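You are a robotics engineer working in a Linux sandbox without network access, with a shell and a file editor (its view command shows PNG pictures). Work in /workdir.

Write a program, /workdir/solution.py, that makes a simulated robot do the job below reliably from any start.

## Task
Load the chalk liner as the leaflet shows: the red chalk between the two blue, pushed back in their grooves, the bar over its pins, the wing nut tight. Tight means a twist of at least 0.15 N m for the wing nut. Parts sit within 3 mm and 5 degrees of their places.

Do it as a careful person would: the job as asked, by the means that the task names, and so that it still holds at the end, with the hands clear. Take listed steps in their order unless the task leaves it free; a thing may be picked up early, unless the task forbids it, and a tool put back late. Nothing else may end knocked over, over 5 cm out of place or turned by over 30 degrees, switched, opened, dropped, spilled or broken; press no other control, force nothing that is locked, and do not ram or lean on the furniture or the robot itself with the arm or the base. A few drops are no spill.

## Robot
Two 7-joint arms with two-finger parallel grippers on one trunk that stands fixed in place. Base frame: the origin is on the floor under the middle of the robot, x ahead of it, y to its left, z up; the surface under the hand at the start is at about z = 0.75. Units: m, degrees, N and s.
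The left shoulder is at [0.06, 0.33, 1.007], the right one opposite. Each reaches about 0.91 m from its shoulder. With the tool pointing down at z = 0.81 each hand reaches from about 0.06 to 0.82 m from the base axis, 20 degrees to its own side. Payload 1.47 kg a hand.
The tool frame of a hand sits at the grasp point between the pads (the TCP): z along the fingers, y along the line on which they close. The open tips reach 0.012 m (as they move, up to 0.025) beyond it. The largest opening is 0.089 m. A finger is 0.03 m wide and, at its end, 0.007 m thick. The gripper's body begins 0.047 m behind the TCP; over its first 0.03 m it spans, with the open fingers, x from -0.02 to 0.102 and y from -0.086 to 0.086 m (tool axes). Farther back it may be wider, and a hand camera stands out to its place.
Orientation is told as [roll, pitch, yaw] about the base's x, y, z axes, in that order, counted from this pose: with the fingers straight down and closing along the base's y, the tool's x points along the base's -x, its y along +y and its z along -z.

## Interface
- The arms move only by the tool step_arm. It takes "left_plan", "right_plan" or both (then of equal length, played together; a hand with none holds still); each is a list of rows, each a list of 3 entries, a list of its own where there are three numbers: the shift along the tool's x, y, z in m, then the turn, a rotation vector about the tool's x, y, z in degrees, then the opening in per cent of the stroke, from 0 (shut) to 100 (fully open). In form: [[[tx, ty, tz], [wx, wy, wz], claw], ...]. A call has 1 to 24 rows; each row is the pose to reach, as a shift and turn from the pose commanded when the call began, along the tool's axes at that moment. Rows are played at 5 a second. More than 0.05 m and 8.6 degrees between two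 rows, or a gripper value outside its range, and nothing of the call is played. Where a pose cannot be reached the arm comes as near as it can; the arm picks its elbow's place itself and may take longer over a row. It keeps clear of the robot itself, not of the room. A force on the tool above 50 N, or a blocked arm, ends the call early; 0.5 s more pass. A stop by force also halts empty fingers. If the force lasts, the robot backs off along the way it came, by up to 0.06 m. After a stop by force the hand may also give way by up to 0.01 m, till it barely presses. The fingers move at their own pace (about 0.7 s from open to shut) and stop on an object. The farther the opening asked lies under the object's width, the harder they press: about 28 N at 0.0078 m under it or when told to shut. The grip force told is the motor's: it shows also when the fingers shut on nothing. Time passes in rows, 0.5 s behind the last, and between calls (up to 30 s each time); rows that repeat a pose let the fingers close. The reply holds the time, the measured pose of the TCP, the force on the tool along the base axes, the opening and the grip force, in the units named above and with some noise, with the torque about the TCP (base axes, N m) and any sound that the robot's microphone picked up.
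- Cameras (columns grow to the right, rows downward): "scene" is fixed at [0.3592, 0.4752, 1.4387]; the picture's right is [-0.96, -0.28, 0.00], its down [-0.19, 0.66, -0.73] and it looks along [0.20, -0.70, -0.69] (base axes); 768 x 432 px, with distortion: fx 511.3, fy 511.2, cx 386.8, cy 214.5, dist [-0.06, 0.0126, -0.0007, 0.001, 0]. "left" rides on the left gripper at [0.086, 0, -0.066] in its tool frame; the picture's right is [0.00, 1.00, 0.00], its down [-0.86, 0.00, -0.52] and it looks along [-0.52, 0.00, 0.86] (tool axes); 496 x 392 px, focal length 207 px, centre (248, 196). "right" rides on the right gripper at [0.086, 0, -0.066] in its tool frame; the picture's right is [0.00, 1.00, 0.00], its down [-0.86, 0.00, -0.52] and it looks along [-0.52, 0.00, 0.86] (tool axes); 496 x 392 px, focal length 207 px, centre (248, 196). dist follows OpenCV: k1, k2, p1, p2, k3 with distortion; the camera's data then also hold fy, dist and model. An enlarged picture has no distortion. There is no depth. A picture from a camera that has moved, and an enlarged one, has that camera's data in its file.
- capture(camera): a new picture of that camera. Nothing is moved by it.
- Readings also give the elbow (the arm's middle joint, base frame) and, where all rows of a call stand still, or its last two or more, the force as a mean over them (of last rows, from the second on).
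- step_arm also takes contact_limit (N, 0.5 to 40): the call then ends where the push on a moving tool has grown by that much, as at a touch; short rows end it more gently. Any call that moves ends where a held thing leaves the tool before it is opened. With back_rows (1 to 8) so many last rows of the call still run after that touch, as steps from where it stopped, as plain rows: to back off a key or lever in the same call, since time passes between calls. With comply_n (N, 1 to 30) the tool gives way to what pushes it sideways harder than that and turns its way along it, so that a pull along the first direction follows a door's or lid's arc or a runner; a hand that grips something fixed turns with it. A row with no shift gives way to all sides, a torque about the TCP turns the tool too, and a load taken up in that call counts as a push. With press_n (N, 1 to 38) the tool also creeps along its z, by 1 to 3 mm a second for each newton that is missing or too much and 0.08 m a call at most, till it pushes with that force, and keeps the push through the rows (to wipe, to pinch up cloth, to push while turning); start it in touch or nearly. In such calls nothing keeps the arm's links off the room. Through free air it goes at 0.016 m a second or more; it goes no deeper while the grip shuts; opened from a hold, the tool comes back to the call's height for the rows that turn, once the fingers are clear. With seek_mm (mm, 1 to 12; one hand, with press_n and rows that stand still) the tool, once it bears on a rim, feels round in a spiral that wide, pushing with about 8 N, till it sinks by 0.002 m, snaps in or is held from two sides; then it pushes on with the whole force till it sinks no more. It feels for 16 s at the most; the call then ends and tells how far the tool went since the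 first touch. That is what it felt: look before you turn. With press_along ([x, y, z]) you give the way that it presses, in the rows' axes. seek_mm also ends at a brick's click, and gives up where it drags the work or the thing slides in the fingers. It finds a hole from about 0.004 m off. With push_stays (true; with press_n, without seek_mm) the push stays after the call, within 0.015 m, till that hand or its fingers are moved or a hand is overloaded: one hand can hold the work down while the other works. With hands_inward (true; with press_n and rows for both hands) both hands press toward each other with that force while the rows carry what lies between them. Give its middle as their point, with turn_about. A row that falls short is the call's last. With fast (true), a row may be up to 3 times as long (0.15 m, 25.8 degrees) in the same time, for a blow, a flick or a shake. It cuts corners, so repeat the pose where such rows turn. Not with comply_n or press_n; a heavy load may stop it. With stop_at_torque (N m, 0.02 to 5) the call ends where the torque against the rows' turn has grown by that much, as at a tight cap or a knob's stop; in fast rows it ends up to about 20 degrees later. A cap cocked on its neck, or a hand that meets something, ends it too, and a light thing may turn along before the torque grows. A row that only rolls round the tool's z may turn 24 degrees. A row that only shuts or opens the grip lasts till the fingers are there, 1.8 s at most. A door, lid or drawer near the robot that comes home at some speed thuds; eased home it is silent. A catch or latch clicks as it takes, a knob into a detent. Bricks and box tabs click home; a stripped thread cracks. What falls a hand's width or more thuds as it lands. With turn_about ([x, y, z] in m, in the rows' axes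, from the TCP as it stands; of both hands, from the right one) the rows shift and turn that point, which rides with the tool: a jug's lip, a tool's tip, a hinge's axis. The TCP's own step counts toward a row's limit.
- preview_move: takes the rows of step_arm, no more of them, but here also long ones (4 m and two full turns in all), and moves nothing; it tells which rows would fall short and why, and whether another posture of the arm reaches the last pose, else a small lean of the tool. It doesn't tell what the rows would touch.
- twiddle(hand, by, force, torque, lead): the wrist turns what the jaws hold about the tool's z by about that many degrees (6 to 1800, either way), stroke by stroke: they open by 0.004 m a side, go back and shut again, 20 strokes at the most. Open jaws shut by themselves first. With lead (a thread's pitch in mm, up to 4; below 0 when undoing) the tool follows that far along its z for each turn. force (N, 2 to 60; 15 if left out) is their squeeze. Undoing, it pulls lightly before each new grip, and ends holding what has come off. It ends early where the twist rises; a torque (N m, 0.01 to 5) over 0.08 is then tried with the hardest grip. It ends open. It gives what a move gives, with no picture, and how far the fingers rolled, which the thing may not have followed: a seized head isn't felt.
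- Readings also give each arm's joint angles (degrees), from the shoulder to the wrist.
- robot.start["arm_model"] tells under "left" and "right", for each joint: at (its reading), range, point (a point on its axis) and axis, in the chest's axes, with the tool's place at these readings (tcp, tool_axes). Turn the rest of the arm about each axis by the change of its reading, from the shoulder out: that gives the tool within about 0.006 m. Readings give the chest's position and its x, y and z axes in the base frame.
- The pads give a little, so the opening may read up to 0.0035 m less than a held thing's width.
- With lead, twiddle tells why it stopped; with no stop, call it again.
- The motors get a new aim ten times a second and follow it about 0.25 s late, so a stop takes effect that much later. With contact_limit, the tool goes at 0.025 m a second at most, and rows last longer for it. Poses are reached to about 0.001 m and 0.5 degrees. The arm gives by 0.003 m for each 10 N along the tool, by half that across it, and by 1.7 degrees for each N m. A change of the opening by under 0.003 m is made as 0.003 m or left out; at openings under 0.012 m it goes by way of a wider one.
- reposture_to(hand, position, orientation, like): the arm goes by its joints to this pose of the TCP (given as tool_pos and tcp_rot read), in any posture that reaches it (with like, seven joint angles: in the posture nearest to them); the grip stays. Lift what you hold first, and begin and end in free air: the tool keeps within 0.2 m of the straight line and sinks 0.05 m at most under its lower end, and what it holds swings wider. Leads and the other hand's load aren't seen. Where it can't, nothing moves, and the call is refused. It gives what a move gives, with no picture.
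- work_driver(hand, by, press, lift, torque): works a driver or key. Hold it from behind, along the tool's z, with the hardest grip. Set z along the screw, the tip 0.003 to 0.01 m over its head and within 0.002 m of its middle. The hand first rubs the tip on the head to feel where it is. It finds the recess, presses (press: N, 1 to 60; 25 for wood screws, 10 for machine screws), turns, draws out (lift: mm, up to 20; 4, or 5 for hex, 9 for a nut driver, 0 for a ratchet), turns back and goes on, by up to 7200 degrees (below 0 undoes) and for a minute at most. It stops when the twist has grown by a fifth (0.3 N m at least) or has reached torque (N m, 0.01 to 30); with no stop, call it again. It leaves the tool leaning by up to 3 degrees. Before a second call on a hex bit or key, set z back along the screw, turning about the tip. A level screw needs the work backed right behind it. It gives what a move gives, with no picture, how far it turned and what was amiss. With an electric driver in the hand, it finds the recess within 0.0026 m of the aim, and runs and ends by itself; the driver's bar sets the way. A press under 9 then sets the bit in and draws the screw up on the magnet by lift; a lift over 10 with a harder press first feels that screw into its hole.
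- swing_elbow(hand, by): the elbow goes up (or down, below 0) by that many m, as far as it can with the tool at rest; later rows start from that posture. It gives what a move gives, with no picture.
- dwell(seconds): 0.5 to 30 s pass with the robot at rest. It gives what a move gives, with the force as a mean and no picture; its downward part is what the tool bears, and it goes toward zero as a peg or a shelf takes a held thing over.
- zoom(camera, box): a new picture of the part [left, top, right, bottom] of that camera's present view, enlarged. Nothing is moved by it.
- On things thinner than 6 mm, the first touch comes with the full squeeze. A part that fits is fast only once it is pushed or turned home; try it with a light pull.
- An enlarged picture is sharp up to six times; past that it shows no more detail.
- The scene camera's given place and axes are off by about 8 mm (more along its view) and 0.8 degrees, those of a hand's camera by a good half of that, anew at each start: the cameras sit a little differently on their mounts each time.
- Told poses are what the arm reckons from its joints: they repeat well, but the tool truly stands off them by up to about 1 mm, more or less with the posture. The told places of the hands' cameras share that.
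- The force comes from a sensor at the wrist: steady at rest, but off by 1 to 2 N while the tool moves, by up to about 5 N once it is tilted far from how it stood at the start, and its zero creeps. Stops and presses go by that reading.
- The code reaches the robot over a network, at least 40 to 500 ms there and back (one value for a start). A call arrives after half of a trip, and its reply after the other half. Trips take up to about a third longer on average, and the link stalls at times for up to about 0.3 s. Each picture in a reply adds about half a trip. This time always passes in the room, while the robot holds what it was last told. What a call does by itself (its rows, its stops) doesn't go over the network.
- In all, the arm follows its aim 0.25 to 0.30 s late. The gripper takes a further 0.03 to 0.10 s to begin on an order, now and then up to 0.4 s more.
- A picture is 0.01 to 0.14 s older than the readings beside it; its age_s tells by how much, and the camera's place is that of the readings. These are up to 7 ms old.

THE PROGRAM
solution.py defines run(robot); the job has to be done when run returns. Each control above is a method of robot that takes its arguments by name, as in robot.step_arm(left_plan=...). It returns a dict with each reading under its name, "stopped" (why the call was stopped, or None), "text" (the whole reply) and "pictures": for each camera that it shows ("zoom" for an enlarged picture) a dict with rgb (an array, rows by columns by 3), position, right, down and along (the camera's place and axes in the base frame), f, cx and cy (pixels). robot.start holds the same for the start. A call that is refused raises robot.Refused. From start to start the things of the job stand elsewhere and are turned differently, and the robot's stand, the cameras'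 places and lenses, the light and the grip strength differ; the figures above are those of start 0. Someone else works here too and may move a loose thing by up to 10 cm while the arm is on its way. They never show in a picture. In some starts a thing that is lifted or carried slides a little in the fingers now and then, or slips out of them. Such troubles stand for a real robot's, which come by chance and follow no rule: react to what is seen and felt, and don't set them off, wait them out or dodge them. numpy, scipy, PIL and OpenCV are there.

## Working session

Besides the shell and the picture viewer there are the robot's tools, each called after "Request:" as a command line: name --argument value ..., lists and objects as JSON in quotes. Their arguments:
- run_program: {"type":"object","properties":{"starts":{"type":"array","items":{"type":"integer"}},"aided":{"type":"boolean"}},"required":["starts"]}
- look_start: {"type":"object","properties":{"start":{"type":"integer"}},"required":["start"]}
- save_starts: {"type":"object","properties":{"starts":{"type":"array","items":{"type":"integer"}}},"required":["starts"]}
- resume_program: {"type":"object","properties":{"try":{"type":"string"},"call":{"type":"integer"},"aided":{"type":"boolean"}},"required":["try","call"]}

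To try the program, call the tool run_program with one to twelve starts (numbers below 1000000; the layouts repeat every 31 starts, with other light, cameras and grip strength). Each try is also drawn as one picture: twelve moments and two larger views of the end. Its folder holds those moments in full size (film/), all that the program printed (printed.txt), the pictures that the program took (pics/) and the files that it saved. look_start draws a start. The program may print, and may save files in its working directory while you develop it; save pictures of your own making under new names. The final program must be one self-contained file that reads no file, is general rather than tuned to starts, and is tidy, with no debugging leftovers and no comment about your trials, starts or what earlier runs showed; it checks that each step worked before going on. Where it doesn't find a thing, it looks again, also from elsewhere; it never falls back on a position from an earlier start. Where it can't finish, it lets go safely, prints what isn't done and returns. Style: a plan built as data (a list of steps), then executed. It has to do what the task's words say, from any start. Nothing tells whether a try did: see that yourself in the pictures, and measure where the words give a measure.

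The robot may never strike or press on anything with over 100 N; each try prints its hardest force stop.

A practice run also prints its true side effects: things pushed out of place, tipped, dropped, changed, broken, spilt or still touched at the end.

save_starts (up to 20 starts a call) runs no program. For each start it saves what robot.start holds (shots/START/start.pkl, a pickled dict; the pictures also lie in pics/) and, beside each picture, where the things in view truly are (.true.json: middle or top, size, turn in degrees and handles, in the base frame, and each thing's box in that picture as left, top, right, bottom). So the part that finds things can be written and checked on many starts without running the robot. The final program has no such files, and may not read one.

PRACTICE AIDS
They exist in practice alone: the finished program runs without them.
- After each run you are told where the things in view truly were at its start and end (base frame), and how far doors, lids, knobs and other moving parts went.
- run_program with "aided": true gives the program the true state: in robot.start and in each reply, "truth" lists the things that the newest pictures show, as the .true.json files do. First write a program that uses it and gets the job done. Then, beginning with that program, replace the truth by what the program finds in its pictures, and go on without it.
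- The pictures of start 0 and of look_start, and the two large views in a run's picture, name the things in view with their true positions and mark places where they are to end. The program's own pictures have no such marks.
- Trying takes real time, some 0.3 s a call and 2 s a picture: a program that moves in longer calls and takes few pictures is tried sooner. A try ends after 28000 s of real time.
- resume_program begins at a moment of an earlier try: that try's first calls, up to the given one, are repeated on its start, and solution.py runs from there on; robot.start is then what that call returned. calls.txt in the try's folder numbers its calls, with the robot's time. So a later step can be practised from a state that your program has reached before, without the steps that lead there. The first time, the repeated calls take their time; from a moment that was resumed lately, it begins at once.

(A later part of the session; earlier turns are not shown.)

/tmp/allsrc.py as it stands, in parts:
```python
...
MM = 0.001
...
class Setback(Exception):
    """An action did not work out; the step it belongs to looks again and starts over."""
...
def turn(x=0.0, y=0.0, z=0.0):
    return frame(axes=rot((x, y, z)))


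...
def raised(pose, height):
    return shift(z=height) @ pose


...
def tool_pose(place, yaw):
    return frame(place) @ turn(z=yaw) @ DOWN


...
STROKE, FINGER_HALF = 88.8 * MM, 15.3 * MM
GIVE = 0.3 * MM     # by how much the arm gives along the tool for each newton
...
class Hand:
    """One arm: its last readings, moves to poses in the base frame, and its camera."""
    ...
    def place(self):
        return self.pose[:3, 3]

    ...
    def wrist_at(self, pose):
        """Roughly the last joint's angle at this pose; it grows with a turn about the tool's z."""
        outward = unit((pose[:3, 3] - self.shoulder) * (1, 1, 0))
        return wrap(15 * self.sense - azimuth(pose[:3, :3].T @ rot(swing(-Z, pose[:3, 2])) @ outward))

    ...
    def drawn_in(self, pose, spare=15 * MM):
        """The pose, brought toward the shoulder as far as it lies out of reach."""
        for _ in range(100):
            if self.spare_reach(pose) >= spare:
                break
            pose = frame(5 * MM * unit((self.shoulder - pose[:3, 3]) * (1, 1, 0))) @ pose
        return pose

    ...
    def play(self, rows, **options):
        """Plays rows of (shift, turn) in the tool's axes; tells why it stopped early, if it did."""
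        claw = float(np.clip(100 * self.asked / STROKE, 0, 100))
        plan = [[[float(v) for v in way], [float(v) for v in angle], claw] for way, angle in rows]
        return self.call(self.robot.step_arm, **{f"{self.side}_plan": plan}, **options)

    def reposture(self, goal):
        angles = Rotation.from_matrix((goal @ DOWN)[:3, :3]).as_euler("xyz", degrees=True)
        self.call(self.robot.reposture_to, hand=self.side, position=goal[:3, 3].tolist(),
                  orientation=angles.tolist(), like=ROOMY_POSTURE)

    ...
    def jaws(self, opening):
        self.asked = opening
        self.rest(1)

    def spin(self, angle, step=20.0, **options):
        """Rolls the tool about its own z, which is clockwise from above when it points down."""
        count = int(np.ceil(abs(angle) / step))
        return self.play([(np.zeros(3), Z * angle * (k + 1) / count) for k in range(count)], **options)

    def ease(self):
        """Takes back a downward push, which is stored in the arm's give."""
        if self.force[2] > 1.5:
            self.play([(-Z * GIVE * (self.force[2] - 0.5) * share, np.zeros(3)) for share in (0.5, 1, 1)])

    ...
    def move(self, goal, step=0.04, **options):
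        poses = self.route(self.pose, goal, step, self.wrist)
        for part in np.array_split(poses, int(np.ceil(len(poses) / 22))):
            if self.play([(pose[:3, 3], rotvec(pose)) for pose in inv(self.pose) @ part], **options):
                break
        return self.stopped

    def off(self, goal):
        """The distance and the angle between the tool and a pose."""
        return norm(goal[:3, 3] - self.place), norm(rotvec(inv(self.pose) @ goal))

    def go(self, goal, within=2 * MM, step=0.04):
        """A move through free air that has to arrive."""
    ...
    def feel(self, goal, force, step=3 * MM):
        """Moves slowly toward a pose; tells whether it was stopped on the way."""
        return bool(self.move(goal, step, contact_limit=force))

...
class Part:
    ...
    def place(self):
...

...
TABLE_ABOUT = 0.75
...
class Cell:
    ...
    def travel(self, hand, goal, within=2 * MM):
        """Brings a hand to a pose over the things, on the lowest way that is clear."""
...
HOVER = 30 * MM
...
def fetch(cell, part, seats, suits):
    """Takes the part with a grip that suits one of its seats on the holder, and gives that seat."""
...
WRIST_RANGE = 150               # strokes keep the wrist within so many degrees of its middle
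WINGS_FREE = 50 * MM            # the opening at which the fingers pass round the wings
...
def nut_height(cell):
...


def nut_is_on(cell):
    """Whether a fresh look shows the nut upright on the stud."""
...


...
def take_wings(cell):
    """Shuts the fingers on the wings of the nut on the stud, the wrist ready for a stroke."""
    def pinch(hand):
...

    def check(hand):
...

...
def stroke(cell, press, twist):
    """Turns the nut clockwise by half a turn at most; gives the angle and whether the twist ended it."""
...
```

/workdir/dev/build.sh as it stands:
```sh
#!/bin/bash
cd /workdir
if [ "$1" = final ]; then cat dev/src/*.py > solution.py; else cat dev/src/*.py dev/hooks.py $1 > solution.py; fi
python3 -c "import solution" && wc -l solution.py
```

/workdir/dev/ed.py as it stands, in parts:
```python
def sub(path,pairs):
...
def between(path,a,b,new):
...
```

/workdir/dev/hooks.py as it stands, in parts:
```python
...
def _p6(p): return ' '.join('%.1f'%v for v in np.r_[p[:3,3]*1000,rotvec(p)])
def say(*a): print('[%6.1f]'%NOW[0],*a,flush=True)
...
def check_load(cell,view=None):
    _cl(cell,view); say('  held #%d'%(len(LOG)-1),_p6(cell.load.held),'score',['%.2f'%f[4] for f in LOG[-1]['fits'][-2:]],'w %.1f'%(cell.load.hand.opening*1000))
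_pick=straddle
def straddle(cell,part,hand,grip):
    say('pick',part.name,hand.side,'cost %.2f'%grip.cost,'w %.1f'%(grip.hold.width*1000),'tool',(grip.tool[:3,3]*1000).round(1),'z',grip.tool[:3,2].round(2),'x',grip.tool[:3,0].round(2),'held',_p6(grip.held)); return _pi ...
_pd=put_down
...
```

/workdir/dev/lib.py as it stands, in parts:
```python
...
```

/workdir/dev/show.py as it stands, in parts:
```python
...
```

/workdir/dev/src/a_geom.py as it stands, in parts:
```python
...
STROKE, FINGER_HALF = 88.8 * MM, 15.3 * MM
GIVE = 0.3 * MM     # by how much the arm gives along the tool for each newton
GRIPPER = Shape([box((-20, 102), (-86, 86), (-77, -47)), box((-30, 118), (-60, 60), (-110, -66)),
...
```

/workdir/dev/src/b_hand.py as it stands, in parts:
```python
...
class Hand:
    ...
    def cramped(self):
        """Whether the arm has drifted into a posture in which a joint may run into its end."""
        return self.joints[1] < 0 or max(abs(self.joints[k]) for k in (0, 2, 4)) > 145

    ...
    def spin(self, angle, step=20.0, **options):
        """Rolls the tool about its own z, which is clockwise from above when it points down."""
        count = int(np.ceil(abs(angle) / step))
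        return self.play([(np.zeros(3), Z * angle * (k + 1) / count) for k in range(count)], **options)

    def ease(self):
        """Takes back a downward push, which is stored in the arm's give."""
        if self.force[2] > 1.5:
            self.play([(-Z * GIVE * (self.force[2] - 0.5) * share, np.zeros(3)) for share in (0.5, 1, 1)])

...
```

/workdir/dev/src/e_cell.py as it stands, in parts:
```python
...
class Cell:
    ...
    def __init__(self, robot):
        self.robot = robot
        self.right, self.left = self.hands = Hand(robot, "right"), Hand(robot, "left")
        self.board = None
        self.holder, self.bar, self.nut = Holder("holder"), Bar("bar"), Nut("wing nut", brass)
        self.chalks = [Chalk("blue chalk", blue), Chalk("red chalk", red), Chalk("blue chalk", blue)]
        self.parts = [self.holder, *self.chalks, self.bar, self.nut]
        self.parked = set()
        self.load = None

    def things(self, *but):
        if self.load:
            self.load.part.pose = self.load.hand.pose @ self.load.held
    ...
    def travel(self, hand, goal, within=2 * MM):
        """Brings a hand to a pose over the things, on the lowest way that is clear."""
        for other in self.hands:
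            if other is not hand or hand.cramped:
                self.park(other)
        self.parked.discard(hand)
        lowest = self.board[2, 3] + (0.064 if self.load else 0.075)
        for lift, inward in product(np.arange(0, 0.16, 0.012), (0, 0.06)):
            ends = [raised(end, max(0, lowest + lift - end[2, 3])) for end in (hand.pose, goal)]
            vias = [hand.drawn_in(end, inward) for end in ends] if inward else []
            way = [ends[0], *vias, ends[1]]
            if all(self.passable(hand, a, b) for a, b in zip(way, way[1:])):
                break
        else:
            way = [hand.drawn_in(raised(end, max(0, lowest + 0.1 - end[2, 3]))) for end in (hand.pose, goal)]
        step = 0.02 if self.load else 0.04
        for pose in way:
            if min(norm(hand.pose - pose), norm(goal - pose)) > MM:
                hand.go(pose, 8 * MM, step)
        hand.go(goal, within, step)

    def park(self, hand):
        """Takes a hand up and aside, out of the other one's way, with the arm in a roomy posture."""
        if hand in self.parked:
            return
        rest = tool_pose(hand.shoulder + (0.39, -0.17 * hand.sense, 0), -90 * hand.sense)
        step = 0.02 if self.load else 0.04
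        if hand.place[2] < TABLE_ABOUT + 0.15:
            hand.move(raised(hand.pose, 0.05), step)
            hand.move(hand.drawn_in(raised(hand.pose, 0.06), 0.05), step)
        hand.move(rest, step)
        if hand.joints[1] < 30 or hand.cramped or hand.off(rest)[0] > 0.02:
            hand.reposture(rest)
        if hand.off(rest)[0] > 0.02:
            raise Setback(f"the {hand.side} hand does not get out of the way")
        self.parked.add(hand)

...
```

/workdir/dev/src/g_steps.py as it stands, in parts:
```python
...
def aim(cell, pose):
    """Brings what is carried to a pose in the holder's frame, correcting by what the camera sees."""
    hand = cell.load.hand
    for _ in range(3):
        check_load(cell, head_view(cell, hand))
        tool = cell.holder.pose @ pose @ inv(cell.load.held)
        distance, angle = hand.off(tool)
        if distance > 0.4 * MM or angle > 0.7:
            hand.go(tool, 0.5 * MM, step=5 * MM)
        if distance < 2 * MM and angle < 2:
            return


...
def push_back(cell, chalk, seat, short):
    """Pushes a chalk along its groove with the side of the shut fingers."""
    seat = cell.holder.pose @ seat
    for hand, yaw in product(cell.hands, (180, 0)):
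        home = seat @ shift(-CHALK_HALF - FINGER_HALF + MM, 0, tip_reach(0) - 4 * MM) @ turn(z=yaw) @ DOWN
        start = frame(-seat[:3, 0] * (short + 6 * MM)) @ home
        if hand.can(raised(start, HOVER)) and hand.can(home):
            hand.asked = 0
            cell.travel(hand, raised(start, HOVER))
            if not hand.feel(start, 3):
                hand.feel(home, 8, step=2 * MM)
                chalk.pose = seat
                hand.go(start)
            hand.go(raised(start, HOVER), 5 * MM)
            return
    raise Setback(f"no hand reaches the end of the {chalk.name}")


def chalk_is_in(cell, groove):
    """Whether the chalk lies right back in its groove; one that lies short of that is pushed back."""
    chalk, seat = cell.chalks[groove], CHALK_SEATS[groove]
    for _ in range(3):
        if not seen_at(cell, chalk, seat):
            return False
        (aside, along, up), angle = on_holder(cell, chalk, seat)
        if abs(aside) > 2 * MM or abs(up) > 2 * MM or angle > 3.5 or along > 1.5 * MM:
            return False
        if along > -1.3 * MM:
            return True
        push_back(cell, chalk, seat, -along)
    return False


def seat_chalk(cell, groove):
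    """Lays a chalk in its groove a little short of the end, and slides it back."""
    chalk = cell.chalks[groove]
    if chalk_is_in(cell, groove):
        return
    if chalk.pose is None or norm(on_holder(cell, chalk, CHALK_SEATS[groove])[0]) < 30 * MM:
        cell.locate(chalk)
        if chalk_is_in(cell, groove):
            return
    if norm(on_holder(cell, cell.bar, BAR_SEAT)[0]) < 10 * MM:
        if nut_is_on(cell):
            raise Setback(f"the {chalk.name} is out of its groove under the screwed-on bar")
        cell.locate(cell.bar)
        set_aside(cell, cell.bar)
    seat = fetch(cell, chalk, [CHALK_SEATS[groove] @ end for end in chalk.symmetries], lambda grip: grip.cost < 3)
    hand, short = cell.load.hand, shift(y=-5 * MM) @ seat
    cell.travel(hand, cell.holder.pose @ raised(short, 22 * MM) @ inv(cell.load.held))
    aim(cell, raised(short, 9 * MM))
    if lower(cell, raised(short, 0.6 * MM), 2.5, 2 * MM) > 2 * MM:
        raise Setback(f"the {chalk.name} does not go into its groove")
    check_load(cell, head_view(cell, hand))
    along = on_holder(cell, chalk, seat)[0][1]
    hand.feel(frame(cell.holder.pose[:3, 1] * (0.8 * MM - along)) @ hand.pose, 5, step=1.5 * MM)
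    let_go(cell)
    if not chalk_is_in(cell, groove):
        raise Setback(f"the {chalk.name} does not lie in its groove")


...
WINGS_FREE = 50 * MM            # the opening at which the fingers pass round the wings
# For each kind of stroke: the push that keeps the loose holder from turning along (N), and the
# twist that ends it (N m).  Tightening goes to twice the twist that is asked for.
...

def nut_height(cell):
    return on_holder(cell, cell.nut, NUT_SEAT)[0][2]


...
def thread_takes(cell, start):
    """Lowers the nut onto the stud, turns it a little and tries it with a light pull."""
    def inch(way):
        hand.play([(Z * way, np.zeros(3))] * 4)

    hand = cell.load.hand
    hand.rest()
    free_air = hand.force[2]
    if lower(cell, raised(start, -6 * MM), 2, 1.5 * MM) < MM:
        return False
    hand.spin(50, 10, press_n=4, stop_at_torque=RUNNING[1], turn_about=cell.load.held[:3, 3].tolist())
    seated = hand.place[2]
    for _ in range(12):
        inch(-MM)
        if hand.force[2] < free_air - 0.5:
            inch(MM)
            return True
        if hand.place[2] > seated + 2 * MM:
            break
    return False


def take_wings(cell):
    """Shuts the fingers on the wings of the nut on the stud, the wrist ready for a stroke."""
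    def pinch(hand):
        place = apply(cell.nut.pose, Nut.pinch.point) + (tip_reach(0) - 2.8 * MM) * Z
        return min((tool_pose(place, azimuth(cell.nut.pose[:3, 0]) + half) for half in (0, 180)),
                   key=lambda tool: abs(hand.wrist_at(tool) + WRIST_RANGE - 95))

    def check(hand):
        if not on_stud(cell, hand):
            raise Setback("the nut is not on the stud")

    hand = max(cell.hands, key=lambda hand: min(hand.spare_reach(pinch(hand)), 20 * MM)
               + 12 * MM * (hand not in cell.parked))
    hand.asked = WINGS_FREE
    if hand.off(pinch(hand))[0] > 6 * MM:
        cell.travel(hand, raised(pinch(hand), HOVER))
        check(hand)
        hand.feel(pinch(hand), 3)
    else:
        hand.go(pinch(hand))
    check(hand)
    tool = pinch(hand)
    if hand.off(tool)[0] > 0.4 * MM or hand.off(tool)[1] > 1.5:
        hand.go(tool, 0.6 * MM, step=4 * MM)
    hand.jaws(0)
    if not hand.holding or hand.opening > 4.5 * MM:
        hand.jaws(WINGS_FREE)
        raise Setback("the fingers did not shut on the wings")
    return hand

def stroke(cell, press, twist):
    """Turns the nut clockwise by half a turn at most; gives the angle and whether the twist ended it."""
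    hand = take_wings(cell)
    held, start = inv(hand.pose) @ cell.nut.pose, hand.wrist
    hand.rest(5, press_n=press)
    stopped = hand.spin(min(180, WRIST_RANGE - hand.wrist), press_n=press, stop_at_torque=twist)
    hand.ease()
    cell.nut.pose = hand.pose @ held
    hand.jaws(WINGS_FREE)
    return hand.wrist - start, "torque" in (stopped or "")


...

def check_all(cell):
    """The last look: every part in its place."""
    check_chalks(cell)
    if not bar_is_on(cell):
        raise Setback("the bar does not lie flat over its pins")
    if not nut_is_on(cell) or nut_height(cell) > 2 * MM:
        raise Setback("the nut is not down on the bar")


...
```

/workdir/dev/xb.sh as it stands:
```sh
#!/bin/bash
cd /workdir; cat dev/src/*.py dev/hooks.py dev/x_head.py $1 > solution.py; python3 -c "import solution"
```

```bash
cd /workdir && grep -v on_holder runs/026_start21/printed.txt | awk '/\[ 518.4\]/,/\[ 541.1\]/' | cut -c1-230; grep -v on_holder runs/026_start21/printed.txt | awk '/\[ 561.3\]/,/\[ 595.5\]/' | cut -c1-230; awk '$2>517 && $2<537' runs/026_start21/calls.txt; python3 dev/show.py 026_start21 3 1 88 89r 90r
```

```text
[ 518.4]   see holder #87 score 0.65 n 199 moved [0.4 0.  0. ] at 736.3 -120.6 763.5 -0.6 0.2 -3.3
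[ 518.4]   on_stud #88 True score 0.62 n 187 -0.5 0.9 2.7 0.8 -0.3 -80.1 h 1.78 holder 736.3 -120.6 763.5 -0.6 0.2 -3.3
[ 525.5]   spin 180 {'press_n': 28, 'stop_at_torque': 0.3} wrist -74 -> 96 moved [ 0.8  0.4 -0.7] z 825.4 F [-11.4  -2.4  26.8] M [-0.33  0.38  0.02] w 3.3
[ 526.6]     ease z 825.5 F [-5.9 -0.7 17.9] M [-0.28  0.23  0.03]
  setback: the holder is no longer where it was
[ 534.9] == make_safe ()
[ 536.8] == ready_holder ()
[ 540.0]   confirm holder #91 True best 0.68 721.6 -132.5 763.9 -0.5 0.1 82.6
[ 541.1]   see holder #92 score 0.69 n 307 moved [-0.2  0.1 -0.2] at 721.4 -132.4 763.6 -0.5 0.1 82.6
[ 561.3]   see holder #109 score 0.69 n 254 moved [ 0.1 -0.1  0.1] at 721.2 -132.0 763.6 -0.6 -0.0 82.6
[ 561.3]   on_stud #110 True score 0.64 n 187 0.3 -1.2 2.1 -0.2 -0.4 99.3 h 0.96 holder 721.2 -132.0 763.6 -0.6 -0.0 82.6
[ 567.4]   spin 135 {'press_n': 28, 'stop_at_torque': 0.3} wrist 15 -> 142 moved [-1.  -0.4 -0.4] z 825.0 F [-13.1  -4.3  28.8] M [-0.33  0.47  0.09] w 3.3
[ 568.6]     ease z 825.1 F [-3.5 -1.4 16.8] M [-0.24  0.24  0.05]
[ 577.3]   see holder #111 score 0.67 n 377 moved [ 0.7 -0.1  0.3] at 721.9 -132.1 763.9 -0.3 -0.1 88.9
[ 577.3]   on_stud #112 True score 0.54 n 187 0.9 -0.6 1.4 0.3 0.0 -35.3 h 0.41 holder 721.9 -132.1 763.9 -0.3 -0.1 88.9
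[ 584.3] STOP right stopped in row 3 (right hand): the torque grew by the amount asked; the commanded pose is now the measured one at [ 737.9 -131.9  825.4] F [-0.2  0.4  2. ] M [-0.14  0.12  0.01]
[ 584.3]   spin 180 {'press_n': 28, 'stop_at_torque': 0.3} wrist -34 -> -10 moved [ 1.6 -0.2  0.3] z 825.4 F [-0.2  0.4  2. ] M [-0.14  0.12  0.01] w 2.7
[ 585.5]     ease z 825.4 F [0.6 0.6 0.7] M [-0.1   0.07  0.01]
[ 587.4]   see holder #113 score 0.58 n 259 moved [ 2.7 -1.5 -0.3] at 724.6 -133.6 763.6 -0.5 -0.0 96.5
[ 587.4]   on_stud #114 True score 0.62 n 187 0.4 -1.1 1.3 -0.6 -0.5 -68.3 h 0.26 holder 724.6 -133.6 763.6 -0.5 -0.0 96.5
[ 593.2] STOP right stopped in row 2 (right hand): the torque grew by the amount asked; the commanded pose is now the measured one at [ 739.8 -131.1  825. ] F [-0.6  0.7  2.2] M [-0.13  0.05 -0.01]
[ 593.2]   spin 160 {'press_n': 28, 'stop_at_torque': 0.3} wrist -10 -> -6 moved [ 0.8  0.4 -0.2] z 825.0 F [-0.6  0.7  2.2] M [-0.13  0.05 -0.01] w 2.7
[ 594.4]     ease z 825.0 F [0.8 1.2 0.5] M [-0.13  0.06  0.03]
done: the wing nut tight
[ 595.5] == check_all ()
367 518.4 s step_arm
368 518.5 s zoom
369 518.6 s zoom
370 519.5 s step_arm
371 520.3 s step_arm
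372 521.5 s step_arm
373 523.1 s step_arm
374 525.5 s step_arm
375 526.6 s step_arm
376 528.2 s step_arm
377 531.2 s step_arm
378 534.0 s step_arm
379 534.9 s step_arm
380 535.0 s zoom
381 536.8 s step_arm
```

View /workdir/pics/a.png

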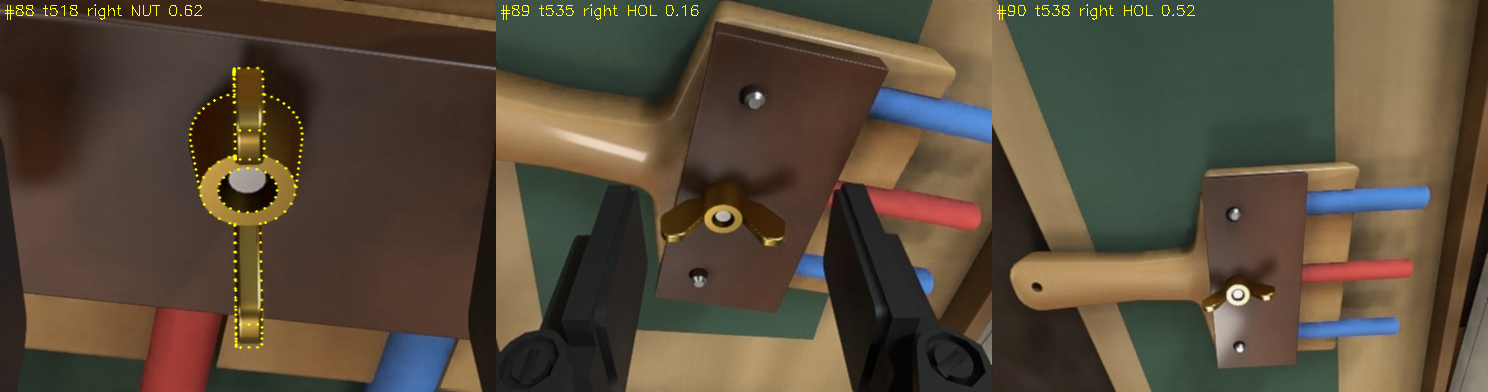

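```bash
cd /workdir && cat > dev/x6.py <<'E'
def _run(robot):
    h=Hand(robot,'left'); say(h.joints,_p6(h.pose),h.opening); h.asked=0
    rest=tool_pose(h.shoulder + (0.39, 0.17, 0), 90)
    t=time.time()
    for name,goal in [('rest',rest),('here',h.pose),('up',raised(rest,0.1)),('up2',raised(rest,0.2)),('yaw0',rest@turn(z=90)),('yaw180',rest@turn(z=-90)),('yaw-90',rest@turn(z=180)),
                      ('front',tool_pose(h.shoulder + (0.45, 0, 0), 90))]:
        try:
            h.reposture(goal); say(name,'ok',h.joints,time.time()-t); break
        except Setback as e: say(name,e,time.time()-t)
E
dev/xb.sh dev/x6.py
```

```text
(no output)
```

Request:
resume_program --try "026_start9" --call 274 --aided true

```text
start 9: the program ran to its end; ended at 406 s after 8 calls; force stops 0; side effects: liner nut is still touched; picture: runs/027_start9/film.png
truly, at the start (base frame, m): blue chalk middle [0.576, -0.285, 0.775], turned -90.0 degrees; red chalk middle [0.531, -0.285, 0.775], turned -90.0 degrees; blue chalk middle [0.621, -0.285, 0.775], turned -90.0 degrees; clamp bar middle [0.57, 0.12, 0.774], turned 180.0 degrees; wing nut middle [0.683, 0.137, 0.768], turned -136.0 degrees; liner holder middle [0.575, -0.058, 0.781], turned 180.0 degrees; liner parts board middle [0.595, -0.08, 0.764], turned -90.0 degrees
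truly, at the end (base frame, m): blue chalk middle [0.539, -0.136, 0.778], turned 89.0 degrees; red chalk middle [0.574, -0.137, 0.778], turned -91.0 degrees; blue chalk middle [0.609, -0.137, 0.778], turned 89.0 degrees; clamp bar middle [0.574, -0.097, 0.787], turned 179.0 degrees; wing nut middle [0.449, 0.499, 0.978], turned 90.0 degrees; index card middle [0.66, 0.32, 0.751], turned -87.0 degrees; manila folder cover middle [0.726, -0.57, 0.759], turned to -0.0 degrees (shut 0.0, open 182.0); white-clipped folder cover middle [0.739, -0.558, 0.766], turned to -0.0 degrees (shut 0.0, open 182.0); white-clipped folder middle [0.745, -0.545, 0.763], turned -98.0 degrees; navy folder cover middle [0.727, -0.598, 0.754], turned to -0.0 degrees (shut 0.0, open 182.0); navy folder middle [0.732, -0.585, 0.752], turned -97.0 degrees; rubber stamp middle [0.76, 0.33, 0.789], turned -85.0 degrees
truly, parts that move: manila folder cover turns from 0 (shut) to 182 (open) degrees: -0 at the start, -0 to -0 on the way, -0 at the end; white-clipped folder cover turns from 0 (shut) to 182 (open) degrees: -0 at the start, -0 to -0 on the way, -0 at the end; navy folder cover turns from 0 (shut) to 182 (open) degrees: -0 at the start, -0 to -0 on the way, -0 at the end; stationery drawer slides from 0 (shut) to 270 (open) mm: 0 at the start, 0 to 0 on the way, 0 at the end
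[ 405.2] [16.9, 31.0, -62.7, 86.3, -152.0, -79.9, 42.6] 449.1 500.1 1005.2 127.2 -127.0 0.4 0.0026
[ 405.2] rest a move was refused: it found no way there; nothing moved 0.5487284660339355
[ 405.2] here a move was refused: it found no way there; nothing moved 0.9157736301422119
[ 405.2] up a move was refused: it found no way there; nothing moved 1.6910371780395508
[ 405.2] up2 a move was refused: it found no way there; nothing moved 2.307932138442993
[ 405.2] yaw0 a move was refused: it found no way there; nothing moved 3.1508684158325195
[ 405.2] yaw180 a move was refused: it found no way there; nothing moved 3.4921987056732178
[ 405.2] yaw-90 a move was refused: it found no way there; nothing moved 4.0160136222839355
[ 405.2] front a move was refused: it found no way there; nothing moved 4.460916042327881
```

```bash
cd /workdir && cat > dev/x6.py <<'E'
def _run(robot):
    h=Hand(robot,'left'); say(h.joints,_p6(h.pose),h.opening); h.asked=STROKE
    rest=tool_pose(h.shoulder + (0.39, 0.17, 0), 90)
    h.move(raised(h.pose,0.05)); say(h.joints)
    h.move(h.drawn_in(raised(h.pose,0.06),0.05)); say(h.joints)
    h.move(rest); say(h.joints)
    for name,goal in [('rest',rest),('here',h.pose),('up',raised(rest,0.1)),('up2',raised(rest,0.2)),('yaw0',rest@turn(z=90)),('yaw180',rest@turn(z=-90)),('yaw-90',rest@turn(z=180)),
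                      ('front',tool_pose(h.shoulder + (0.45, 0, 0), 90))]:
        try:
            h.reposture(goal); say(name,'ok',h.joints); break
        except Setback as e: say(name,e)
E
dev/xb.sh dev/x6.py
```

```text
(no output)
```

Request:
resume_program --try "026_start9" --call 258 --aided true

```text
start 9: the program ran to its end; ended at 376 s after 1 calls; force stops 0; side effects: none; picture: runs/028_start9/film.png
truly, at the start (base frame, m): blue chalk middle [0.576, -0.285, 0.775], turned -90.0 degrees; red chalk middle [0.531, -0.285, 0.775], turned -90.0 degrees; blue chalk middle [0.621, -0.285, 0.775], turned -90.0 degrees; clamp bar middle [0.57, 0.12, 0.774], turned 180.0 degrees; wing nut middle [0.683, 0.137, 0.768], turned -136.0 degrees; liner holder middle [0.575, -0.058, 0.781], turned 180.0 degrees; liner parts board middle [0.595, -0.08, 0.764], turned -90.0 degrees
truly, at the end (base frame, m): blue chalk middle [0.539, -0.136, 0.778], turned 89.0 degrees; red chalk middle [0.574, -0.137, 0.778], turned -91.0 degrees; blue chalk middle [0.609, -0.137, 0.778], turned 89.0 degrees; clamp bar middle [0.574, -0.097, 0.787], turned 179.0 degrees; wing nut middle [0.414, -0.006, 0.759], turned -3.0 degrees; liner holder middle [0.575, -0.057, 0.781], turned 179.0 degrees; stationery drawer middle [0.364, 0.0, 0.637], slid to 0.0 (shut 0.0, open 0.27); liner parts board middle [0.596, -0.08, 0.764], turned -90.0 degrees; manila folder cover middle [0.726, -0.57, 0.759], turned to -0.0 degrees (shut 0.0, open 182.0); white-clipped folder cover middle [0.739, -0.558, 0.766], turned to -0.0 degrees (shut 0.0, open 182.0); white-clipped folder middle [0.745, -0.545, 0.763], turned -98.0 degrees; navy folder cover middle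 [0.727, -0.598, 0.754], turned to -0.0 degrees (shut 0.0, open 182.0); navy folder middle [0.732, -0.585, 0.752], turned -97.0 degrees; index card middle [0.66, 0.32, 0.751], turned -87.0 degrees; liner leaflet middle [0.832, -0.113, 0.883], turned -92.0 degrees; binder parts board middle [0.458, -0.011, 0.426], turned -90.0 degrees
truly, parts that move: manila folder cover turns from 0 (shut) to 182 (open) degrees: -0 at the start, -0 to -0 on the way, -0 at the end; white-clipped folder cover turns from 0 (shut) to 182 (open) degrees: -0 at the start, -0 to -0 on the way, -0 at the end; navy folder cover turns from 0 (shut) to 182 (open) degrees: -0 at the start, -0 to -0 on the way, -0 at the end; stationery drawer slides from 0 (shut) to 270 (open) mm: 0 at the start, 0 to 0 on the way, 0 at the end
[ 375.1] [-43.6, 77.4, 55.4, 119.2, -140.0, -20.5, 33.9] 412.7 8.2 803.6 83.4 -86.1 61.1 0.0449
Traceback (most recent call last):
  File "solution.py", line 1910, in run
    try: _run(robot)
         ~~~~^^^^^^^
  File "solution.py", line 1933, in _run
    h.move(raised(h.pose,0.05)); say(h.joints)
    ~~~~~~^^^^^^^^^^^^^^^^^^^^^
  File "solution.py", line 413, in move
    if self.play([(pose[:3, 3], rotvec(pose)) for pose in inv(self.pose) @ part], **options):
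       ~~~~~~~~~^^^^^^^^^^^^^^^^^^^^^^^^^^^^^^^^^^^^^^^^^^^^^^^^^^^^^^^^^^^^^^^^^^^^^^^^^^^^
  File "solution.py", line 1898, in play
    if CELL[0].load and CELL[0].load.part is CELL[0].nut and norm(rows[-1][0])<0.002 and norm(rows[-1][1])<0.01: say('    play',(rows[-1][0]*1000).round(2),'z %.1f'%(self.place[2]*1000),'F',self.force)
       ^^^^^^^^^^^^
AttributeError: 'NoneType' object has no attribute 'load'
Traceback (most recent call last):
  File "solution.py", line 1910, in run
    try: _run(robot)
         ~~~~^^^^^^^
  File "solution.py", line 1933, in _run
    h.move(raised(h.pose,0.05)); say(h.joints)
    ~~~~~~^^^^^^^^^^^^^^^^^^^^^
  File "solution.py", line 413, in move
    if self.play([(pose[:3, 3], rotvec(pose)) for pose in inv(self.pose) @ part], **options):
       ~~~~~~~~~^^^^^^^^^^^^^^^^^^^^^^^^^^^^^^^^^^^^^^^^^^^^^^^^^^^^^^^^^^^^^^^^^^^^^^^^^^^^
  File "solution.py", line 1898, in play
    if CELL[0].load and CELL[0].load.part is CELL[0].nut and norm(rows[-1][0])<0.002 and norm(rows[-1][1])<0.01: say('    play',(rows[-1][0]*1000).round(2),'z %.1f'%(self.place[2]*1000),'F',self.force)
       ^^^^^^^^^^^^
AttributeError: 'NoneType' object has no attribute 'load'
```

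```bash
cd /workdir && sed -i 's/    if CELL\[0\].load and CELL\[0\].load.part is CELL\[0\].nut and/    if CELL[0] and CELL[0].load and CELL[0].load.part is CELL[0].nut and/' dev/hooks.py && dev/xb.sh dev/x6.py
```

```text
(no output)
```

Request:
resume_program --try "026_start9" --call 258 --aided true

```text
start 9: the program ran to its end; ended at 386 s after 4 calls; force stops 0; side effects: none; picture: runs/029_start9/film.png
truly, at the start (base frame, m): blue chalk middle [0.576, -0.285, 0.775], turned -90.0 degrees; red chalk middle [0.531, -0.285, 0.775], turned -90.0 degrees; blue chalk middle [0.621, -0.285, 0.775], turned -90.0 degrees; clamp bar middle [0.57, 0.12, 0.774], turned 180.0 degrees; wing nut middle [0.683, 0.137, 0.768], turned -136.0 degrees; liner holder middle [0.575, -0.058, 0.781], turned 180.0 degrees; liner parts board middle [0.595, -0.08, 0.764], turned -90.0 degrees
truly, at the end (base frame, m): blue chalk middle [0.539, -0.136, 0.778], turned 89.0 degrees; red chalk middle [0.574, -0.137, 0.778], turned -91.0 degrees; blue chalk middle [0.609, -0.137, 0.778], turned 89.0 degrees; clamp bar middle [0.574, -0.097, 0.787], turned 179.0 degrees; wing nut middle [0.414, -0.006, 0.759], turned -3.0 degrees; index card middle [0.66, 0.32, 0.751], turned -87.0 degrees; manila folder cover middle [0.726, -0.57, 0.759], turned to -0.0 degrees (shut 0.0, open 182.0); manila folder middle [0.729, -0.558, 0.757], turned -97.0 degrees; white-clipped folder cover middle [0.739, -0.558, 0.766], turned to -0.0 degrees (shut 0.0, open 182.0); white-clipped folder middle [0.745, -0.545, 0.763], turned -98.0 degrees; navy folder cover middle [0.727, -0.598, 0.754], turned to -0.0 degrees (shut 0.0, open 182.0); navy folder middle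 [0.732, -0.585, 0.752], turned -97.0 degrees
truly, parts that move: stationery drawer slides from 0 (shut) to 270 (open) mm: 0 at the start, 0 to 0 on the way, 0 at the end; manila folder cover turns from 0 (shut) to 182 (open) degrees: -0 at the start, -0 to -0 on the way, -0 at the end; white-clipped folder cover turns from 0 (shut) to 182 (open) degrees: -0 at the start, -0 to -0 on the way, -0 at the end; navy folder cover turns from 0 (shut) to 182 (open) degrees: -0 at the start, -0 to -0 on the way, -0 at the end
[ 375.1] [-43.6, 77.4, 55.4, 119.2, -140.0, -20.5, 33.9] 412.7 8.2 803.6 83.4 -86.1 61.1 0.0449
[ 376.1] [-45.7, 71.0, 60.8, 122.0, -140.8, -21.2, 41.4]
[ 377.2] [-47.5, 60.5, 65.6, 124.3, -135.2, -25.1, 45.6]
[ 380.4] [-14.3, 20.8, -12.7, 83.8, -175.3, -76.0, 62.6]
[ 385.6]   reposture left [-14.3, 20.8, -12.7, 83.8, -175.3, -76.0, 62.6] -> [-112.1, 48.9, 112.5, 117.6, -44.2, 87.0, -77.2]
[ 385.6] rest ok [-112.1, 48.9, 112.5, 117.6, -44.2, 87.0, -77.2]
```

```bash
cd /workdir && cat dev/ed.py && python3 - <<'E'
import sys; sys.path.insert(0,'dev')
from ed import *
sub('a_geom','GIVE = 0.3 * MM     # by how much the arm gives along the tool for each newton','GIVE = 0.55 * MM    # by how much the arm and its drives give along the tool for each newton')
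sub('b_hand','''        return self.joints[1] < 0 or max(abs(self.joints[k]) for k in (0, 2, 4)) > 145''',
'''        return self.joints[1] < 0 or self.joints[5] < 10 or max(abs(self.joints[k]) for k in (0, 2, 4)) > 145''')
sub('b_hand','''        if self.force[2] > 1.5:
            self.play([(-Z * GIVE * (self.force[2] - 0.5) * share, np.zeros(3)) for share in (0.5, 1, 1)])''',
'''        for _ in range(3):
            if self.force[2] > 3.5:
                self.play([(-Z * GIVE * (self.force[2] - 1) * share, np.zeros(3)) for share in (0.5, 1, 1)])''')
sub('b_hand','count = int(np.ceil(abs(angle) / step))','count = max(1, int(np.ceil(abs(angle) / step)))')
sub('e_cell','if other is not hand or hand.cramped:','if other is not hand or (hand.cramped and not self.load):')
sub('e_cell','''        step = 0.02 if self.load else 0.04
        if hand.place[2] < TABLE_ABOUT + 0.15:
            hand.move(raised(hand.pose, 0.05), step)
            hand.move(hand.drawn_in(raised(hand.pose, 0.06), 0.05), step)
        hand.move(rest, step)
''','''        if hand.place[2] < TABLE_ABOUT + 0.15:
            hand.move(raised(hand.pose, 0.05))
            hand.move(hand.drawn_in(raised(hand.pose, 0.06), 0.05))
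        hand.move(rest)
''')
sub('e_cell','''        self.load = None

    def things''','''        self.load = None
        self.clamped = False

    def things''')
sub('g_steps','(short + 6 * MM)','(short + 9 * MM)')
sub('g_steps','''        if along > -1.3 * MM:
            return True
        push_back''','''        if along > (-2.2 if cell.clamped else -1.3) * MM:
            return True
        if cell.clamped:
            stroke(cell, LOOSENING)
        push_back''')
between('g_steps','# For each kind of stroke:','def nut_height','''# A kind of stroke: its angle (clockwise), the angle of each row, the push that keeps the loose holder
# from turning along, and the twist that ends it (N m).  Tightening goes to twice the twist asked for.
Stroke = namedtuple("Stroke", "angle step press twist")
RUNNING, TIGHTENING, LOOSENING = Stroke(180, 20, 12, 0.12), Stroke(180, 8, 28, 0.30), Stroke(-60, 5, 35, 0.8)


''')
sub('g_steps','stop_at_torque=RUNNING[1]','stop_at_torque=RUNNING.twist')
sub('g_steps','''def take_wings(cell):
    """Shuts the fingers on the wings of the nut on the stud, the wrist ready for a stroke."""''','''def take_wings(cell, way):
    """Shuts the fingers on the wings of the nut on the stud, the wrist ready for a stroke that way."""''')
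sub('g_steps','key=lambda tool: abs(hand.wrist_at(tool) + WRIST_RANGE - 95))','key=lambda tool: abs(way * hand.wrist_at(tool) + WRIST_RANGE - 95))')
sub('g_steps','''    if hand.off(pinch(hand))[0] > 6 * MM:
        cell.travel(hand, raised(pinch(hand), HOVER))
        check(hand)
        hand.feel(pinch(hand), 3)
    else:
        hand.go(pinch(hand))
''','''    if hand.off(pinch(hand))[0] > 9 * MM:
        cell.travel(hand, raised(pinch(hand), HOVER))
        check(hand)
        hand.feel(pinch(hand), 3)
    else:
        hand.spin(hand.wrist_at(pinch(hand)) - hand.wrist_at(hand.pose))
        hand.go(pinch(hand))
''')
between('g_steps','def stroke(cell','def check_all','''def stroke(cell, kind):
    """Turns the nut by one stroke and gives the angle; notes whether the twist ended it."""
    way = np.sign(kind.angle)
    hand = take_wings(cell, way)
    held, start = inv(hand.pose) @ cell.nut.pose, hand.wrist
    hand.rest(5, press_n=kind.press)
    stopped = hand.spin(way * min(abs(kind.angle), WRIST_RANGE - way * hand.wrist), kind.step,
                        press_n=kind.press, stop_at_torque=kind.twist)
    cell.clamped = "torque" in (stopped or "")
    hand.ease()
    cell.nut.pose, angle = hand.pose @ held, hand.wrist - start
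    hand.jaws(WINGS_FREE)
    hand.move(raised(hand.pose, 5 * MM))
    return angle


def run_nut_down(cell):
    """Screws the nut on lightly till it stands just above the bar."""
    for _ in range(30):
        if nut_height(cell) < 1.6 * MM:
            return
        stroke(cell, RUNNING)
    raise Setback("the nut does not run down the stud")


def tighten(cell):
    """Turns the nut till the twist is reached, and makes sure that it is reached again at once."""
    reached = False
    for _ in range(20):
        if stroke(cell, TIGHTENING) < 25 and reached and cell.clamped:
            return
        reached = cell.clamped
    raise Setback("the nut does not come tight")


''')
sub('g_steps','''    if not nut_is_on(cell) or nut_height(cell) > 2 * MM:
        raise Setback("the nut is not down on the bar")''','''    if not cell.clamped or not nut_is_on(cell) or nut_height(cell) > 2 * MM:
        raise Setback("the nut is not tight on the bar")''')
sub('g_steps','''        if nut_height(cell) < 1.6 * MM:
            return
        stroke(cell, RUNNING)''','''        if cell.clamped or nut_height(cell) < 1.6 * MM:
            return
        stroke(cell, RUNNING)''')
E
grep -n "clamped" dev/src/*.py
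```

```text
def sub(path,pairs):
    p='/workdir/dev/src/'+path if '/' not in path else path; s=open(p).read()
    for a,b in pairs:
        assert s.count(a)==1,(path,s.count(a),a)
        s=s.replace(a,b)
    open(p,'w').write(s)
def between(path,a,b,new):
    p='/workdir/dev/src/'+path if '/' not in path else path; s=open(p).read(); i=s.index(a); j=s.index(b,i) if b else len(s)
    open(p,'w').write(s[:i]+new+s[j:])
dev/src/z_plan.py:21:    Step("the chalks right back before they are clamped", check_chalks, (), 3, READY),Traceback (most recent call last):
  File "<stdin>", line 3, in <module>
TypeError: sub() takes 2 positional arguments but 3 were given
```

```bash
cd /workdir && cat >> dev/ed.py <<'E'
def rep(name,a,b): sub(name+'.py',[(a,b)])
def btw(name,a,b,new): between(name+'.py',a,b,new)
E
python3 - <<'E'
import sys; sys.path.insert(0,'/workdir/dev')
from ed import *
rep('a_geom','GIVE = 0.3 * MM     # by how much the arm gives along the tool for each newton','GIVE = 0.55 * MM    # by how much the arm and its drives give along the tool for each newton')
rep('b_hand','''        return self.joints[1] < 0 or max(abs(self.joints[k]) for k in (0, 2, 4)) > 145''',
'''        return self.joints[1] < 0 or self.joints[5] < 10 or max(abs(self.joints[k]) for k in (0, 2, 4)) > 145''')
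rep('b_hand','''        if self.force[2] > 1.5:
            self.play([(-Z * GIVE * (self.force[2] - 0.5) * share, np.zeros(3)) for share in (0.5, 1, 1)])''',
'''        for _ in range(3):
            if self.force[2] > 3.5:
                self.play([(-Z * GIVE * (self.force[2] - 1) * share, np.zeros(3)) for share in (0.5, 1, 1)])''')
rep('b_hand','count = int(np.ceil(abs(angle) / step))','count = max(1, int(np.ceil(abs(angle) / step)))')
rep('e_cell','if other is not hand or hand.cramped:','if other is not hand or (hand.cramped and not self.load):')
rep('e_cell','''        step = 0.02 if self.load else 0.04
        if hand.place[2] < TABLE_ABOUT + 0.15:
            hand.move(raised(hand.pose, 0.05), step)
            hand.move(hand.drawn_in(raised(hand.pose, 0.06), 0.05), step)
        hand.move(rest, step)
''','''        if hand.place[2] < TABLE_ABOUT + 0.15:
            hand.move(raised(hand.pose, 0.05))
            hand.move(hand.drawn_in(raised(hand.pose, 0.06), 0.05))
        hand.move(rest)
''')
rep('e_cell','''        self.load = None

    def things''','''        self.load = None
        self.clamped = False

    def things''')
rep('g_steps','(short + 6 * MM)','(short + 9 * MM)')
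rep('g_steps','''        if along > -1.3 * MM:
            return True
        push_back''','''        if along > (-2.2 if cell.clamped else -1.3) * MM:
            return True
        if cell.clamped:
            stroke(cell, LOOSENING)
        push_back''')
btw('g_steps','# For each kind of stroke:','def nut_height','''# A kind of stroke: its angle (clockwise), the angle of each row, the push that keeps the loose holder
# from turning along, and the twist that ends it (N m).  Tightening goes to twice the twist asked for.
Stroke = namedtuple("Stroke", "angle step press twist")
RUNNING, TIGHTENING, LOOSENING = Stroke(180, 20, 12, 0.12), Stroke(180, 8, 28, 0.30), Stroke(-60, 5, 35, 0.8)


''')
rep('g_steps','stop_at_torque=RUNNING[1]','stop_at_torque=RUNNING.twist')
rep('g_steps','''def take_wings(cell):
    """Shuts the fingers on the wings of the nut on the stud, the wrist ready for a stroke."""''','''def take_wings(cell, way):
    """Shuts the fingers on the wings of the nut on the stud, the wrist ready for a stroke that way."""''')
rep('g_steps','key=lambda tool: abs(hand.wrist_at(tool) + WRIST_RANGE - 95))','key=lambda tool: abs(way * hand.wrist_at(tool) + WRIST_RANGE - 95))')
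rep('g_steps','''    if hand.off(pinch(hand))[0] > 6 * MM:
        cell.travel(hand, raised(pinch(hand), HOVER))
        check(hand)
        hand.feel(pinch(hand), 3)
    else:
        hand.go(pinch(hand))
''','''    if hand.off(pinch(hand))[0] > 9 * MM:
        cell.travel(hand, raised(pinch(hand), HOVER))
        check(hand)
        hand.feel(pinch(hand), 3)
    else:
        hand.spin(hand.wrist_at(pinch(hand)) - hand.wrist_at(hand.pose))
        hand.go(pinch(hand))
''')
btw('g_steps','def stroke(cell','def check_all','''def stroke(cell, kind):
    """Turns the nut by one stroke and gives the angle; notes whether the twist ended it."""
    way = np.sign(kind.angle)
    hand = take_wings(cell, way)
    held, start = inv(hand.pose) @ cell.nut.pose, hand.wrist
    hand.rest(5, press_n=kind.press)
    stopped = hand.spin(way * min(abs(kind.angle), WRIST_RANGE - way * hand.wrist), kind.step,
                        press_n=kind.press, stop_at_torque=kind.twist)
    cell.clamped = "torque" in (stopped or "")
    hand.ease()
    cell.nut.pose, angle = hand.pose @ held, hand.wrist - start
    hand.jaws(WINGS_FREE)
    hand.move(raised(hand.pose, 5 * MM))
    return angle


def run_nut_down(cell):
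    """Screws the nut on lightly till it stands just above the bar."""
    for _ in range(30):
        if cell.clamped or nut_height(cell) < 1.6 * MM:
            return
        stroke(cell, RUNNING)
    raise Setback("the nut does not run down the stud")


def tighten(cell):
    """Turns the nut till the twist is reached, and makes sure that it is reached again at once."""
    reached = False
    for _ in range(20):
        if stroke(cell, TIGHTENING) < 25 and reached and cell.clamped:
            return
        reached = cell.clamped
    raise Setback("the nut does not come tight")


''')
rep('g_steps','''    if not nut_is_on(cell) or nut_height(cell) > 2 * MM:
        raise Setback("the nut is not down on the bar")''','''    if not cell.clamped or not nut_is_on(cell) or nut_height(cell) > 2 * MM:
        raise Setback("the nut is not tight on the bar")''')
rep('g_steps','''    if nut_is_on(cell):
        return
    fetch(cell, cell.nut,''','''    if nut_is_on(cell):
        return
    cell.clamped = False
    fetch(cell, cell.nut,''')
E
sed -i "s/'held',_p6(grip.held)); return _pick/'held',_p6(grip.held),np.round(hand.joints)); return _pick/; s/'w %.1f'%(cell.load.hand.opening\*1000))/'w %.1f'%(cell.load.hand.opening*1000),np.round(cell.load.hand.joints))/" dev/hooks.py; dev/build.sh; cat dev/t_plan.py
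```

```text
1922 solution.py
import sys; sys.path.insert(0,'/workdir/dev')
from lib import *
import json, lib
def truth(s):
    T={}
    for f in glob.glob(f'/workdir/shots/{s}/pics/*.true.json'):
        j=json.load(open(f))
        for t in (j if isinstance(j,list) else j.get('things',j)): T[t['name']]=t
    return T
OUT=[]
def mock(s):
    T=truth(s); b=np.array(T['clamp bar']['centre'][:2])+(0.005,-0.195)
    class R: start=pickle.load(open(f'/workdir/shots/{s}/start.pkl','rb'))
    c=Cell(R); c.board=shift(*b,0.762); c.holder.pose=shift(*b,0.763); c.bar.pose=c.holder.pose@BAR_SEAT
    for k in range(3): c.chalks[k].pose=c.holder.pose@CHALK_SEATS[k]
    c.parked={c.left}; c.locate=lambda part: None
    def travel(hand,goal,*a): hand.pose=goal
    c.travel=travel
    for h in c.hands:
        def feel(goal,*a,h=h,**k):
            if norm((goal-h.pose)[:2,3])>0.02: OUT.append('by %s;'%((goal-h.pose)[:2,3]*1000).round())
            h.pose=goal; return False
        h.feel=feel; h.move=lambda *a,**k: None
    return c,T
def pick(cell,part,hand,grip):
    cell.load=Load(hand,part,grip.held,grip); cell.parked=set(cell.hands)-{hand}
    OUT.append('%s %s c%.1f t%.0f'%(hand.side[0],['pinch','tips','ends'][[h is grip.hold for h in part.holds].index(True)] if part is cell.nut else '',grip.cost,angle_between(grip.tool[:3,2],-Z)))
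def put_down(cell,goal):
    l=cell.load; cell.load=None; t=goal@inv(l.held)
    if goal[2,3]>0.76: goal=frame(goal[:3,3]-0.0009*X)@turn(y=-8)@frame(-goal[:3,3])@goal
    l.part.pose=l.part.rests(goal,partial(cell.level,l.part))[0]
    OUT.append('-> %s tilt %.0f;'%('LEDGE' if goal[2,3]>0.76 else 'table',angle_between(t[:3,2],-Z)))
def straddle(cell,part,hand,grip): OUT.append('%s SCOOP w%.0f c%.1f z%s;'%(hand.side[0],grip.hold.width*1000,grip.cost,grip.tool[:3,2].round(1))); hand.pose=grip.tool; return grip.held
def set_down(cell):
    l=cell.load; cell.load=None; p=l.hand.pose@l.held; l.part.pose=l.part.rests(p,partial(cell.level,l.part))[0]
    if abs(l.part.pose[2,0])<0.1: l.part.pose=l.part.rests(l.part.pose@turn(z=16),partial(cell.level,l.part))[0]
lib.pick,lib.put_down,lib.straddle,lib.shut,lib.set_down=pick,put_down,straddle,lambda *a:None,set_down
if __name__=='__main__':
  for s in map(int,sys.argv[2:]):
    for k in map(int,sys.argv[1]):
      for flip in (0,180):
        c,T=mock(s); n=T['wing nut']; OUT.clear()
        R=turn(z=n['yaw']+flip)@turn(*swing(Nut.ups[k],Z))
        c.nut.pose=c.nut.put(frame(n['centre'])@R@frame(-NUT.middle),partial(c.level,c.nut))
        t=time.time()
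        try: fetch(c,c.nut,[NUT_START@turn(z=y) for y in range(0,360,30)],square_pinch)
        except Setback as e: OUT.append(str(e))
        print(s,k,flip,'%.1fs'%(time.time()-t),' '.join(OUT),flush=True)
```

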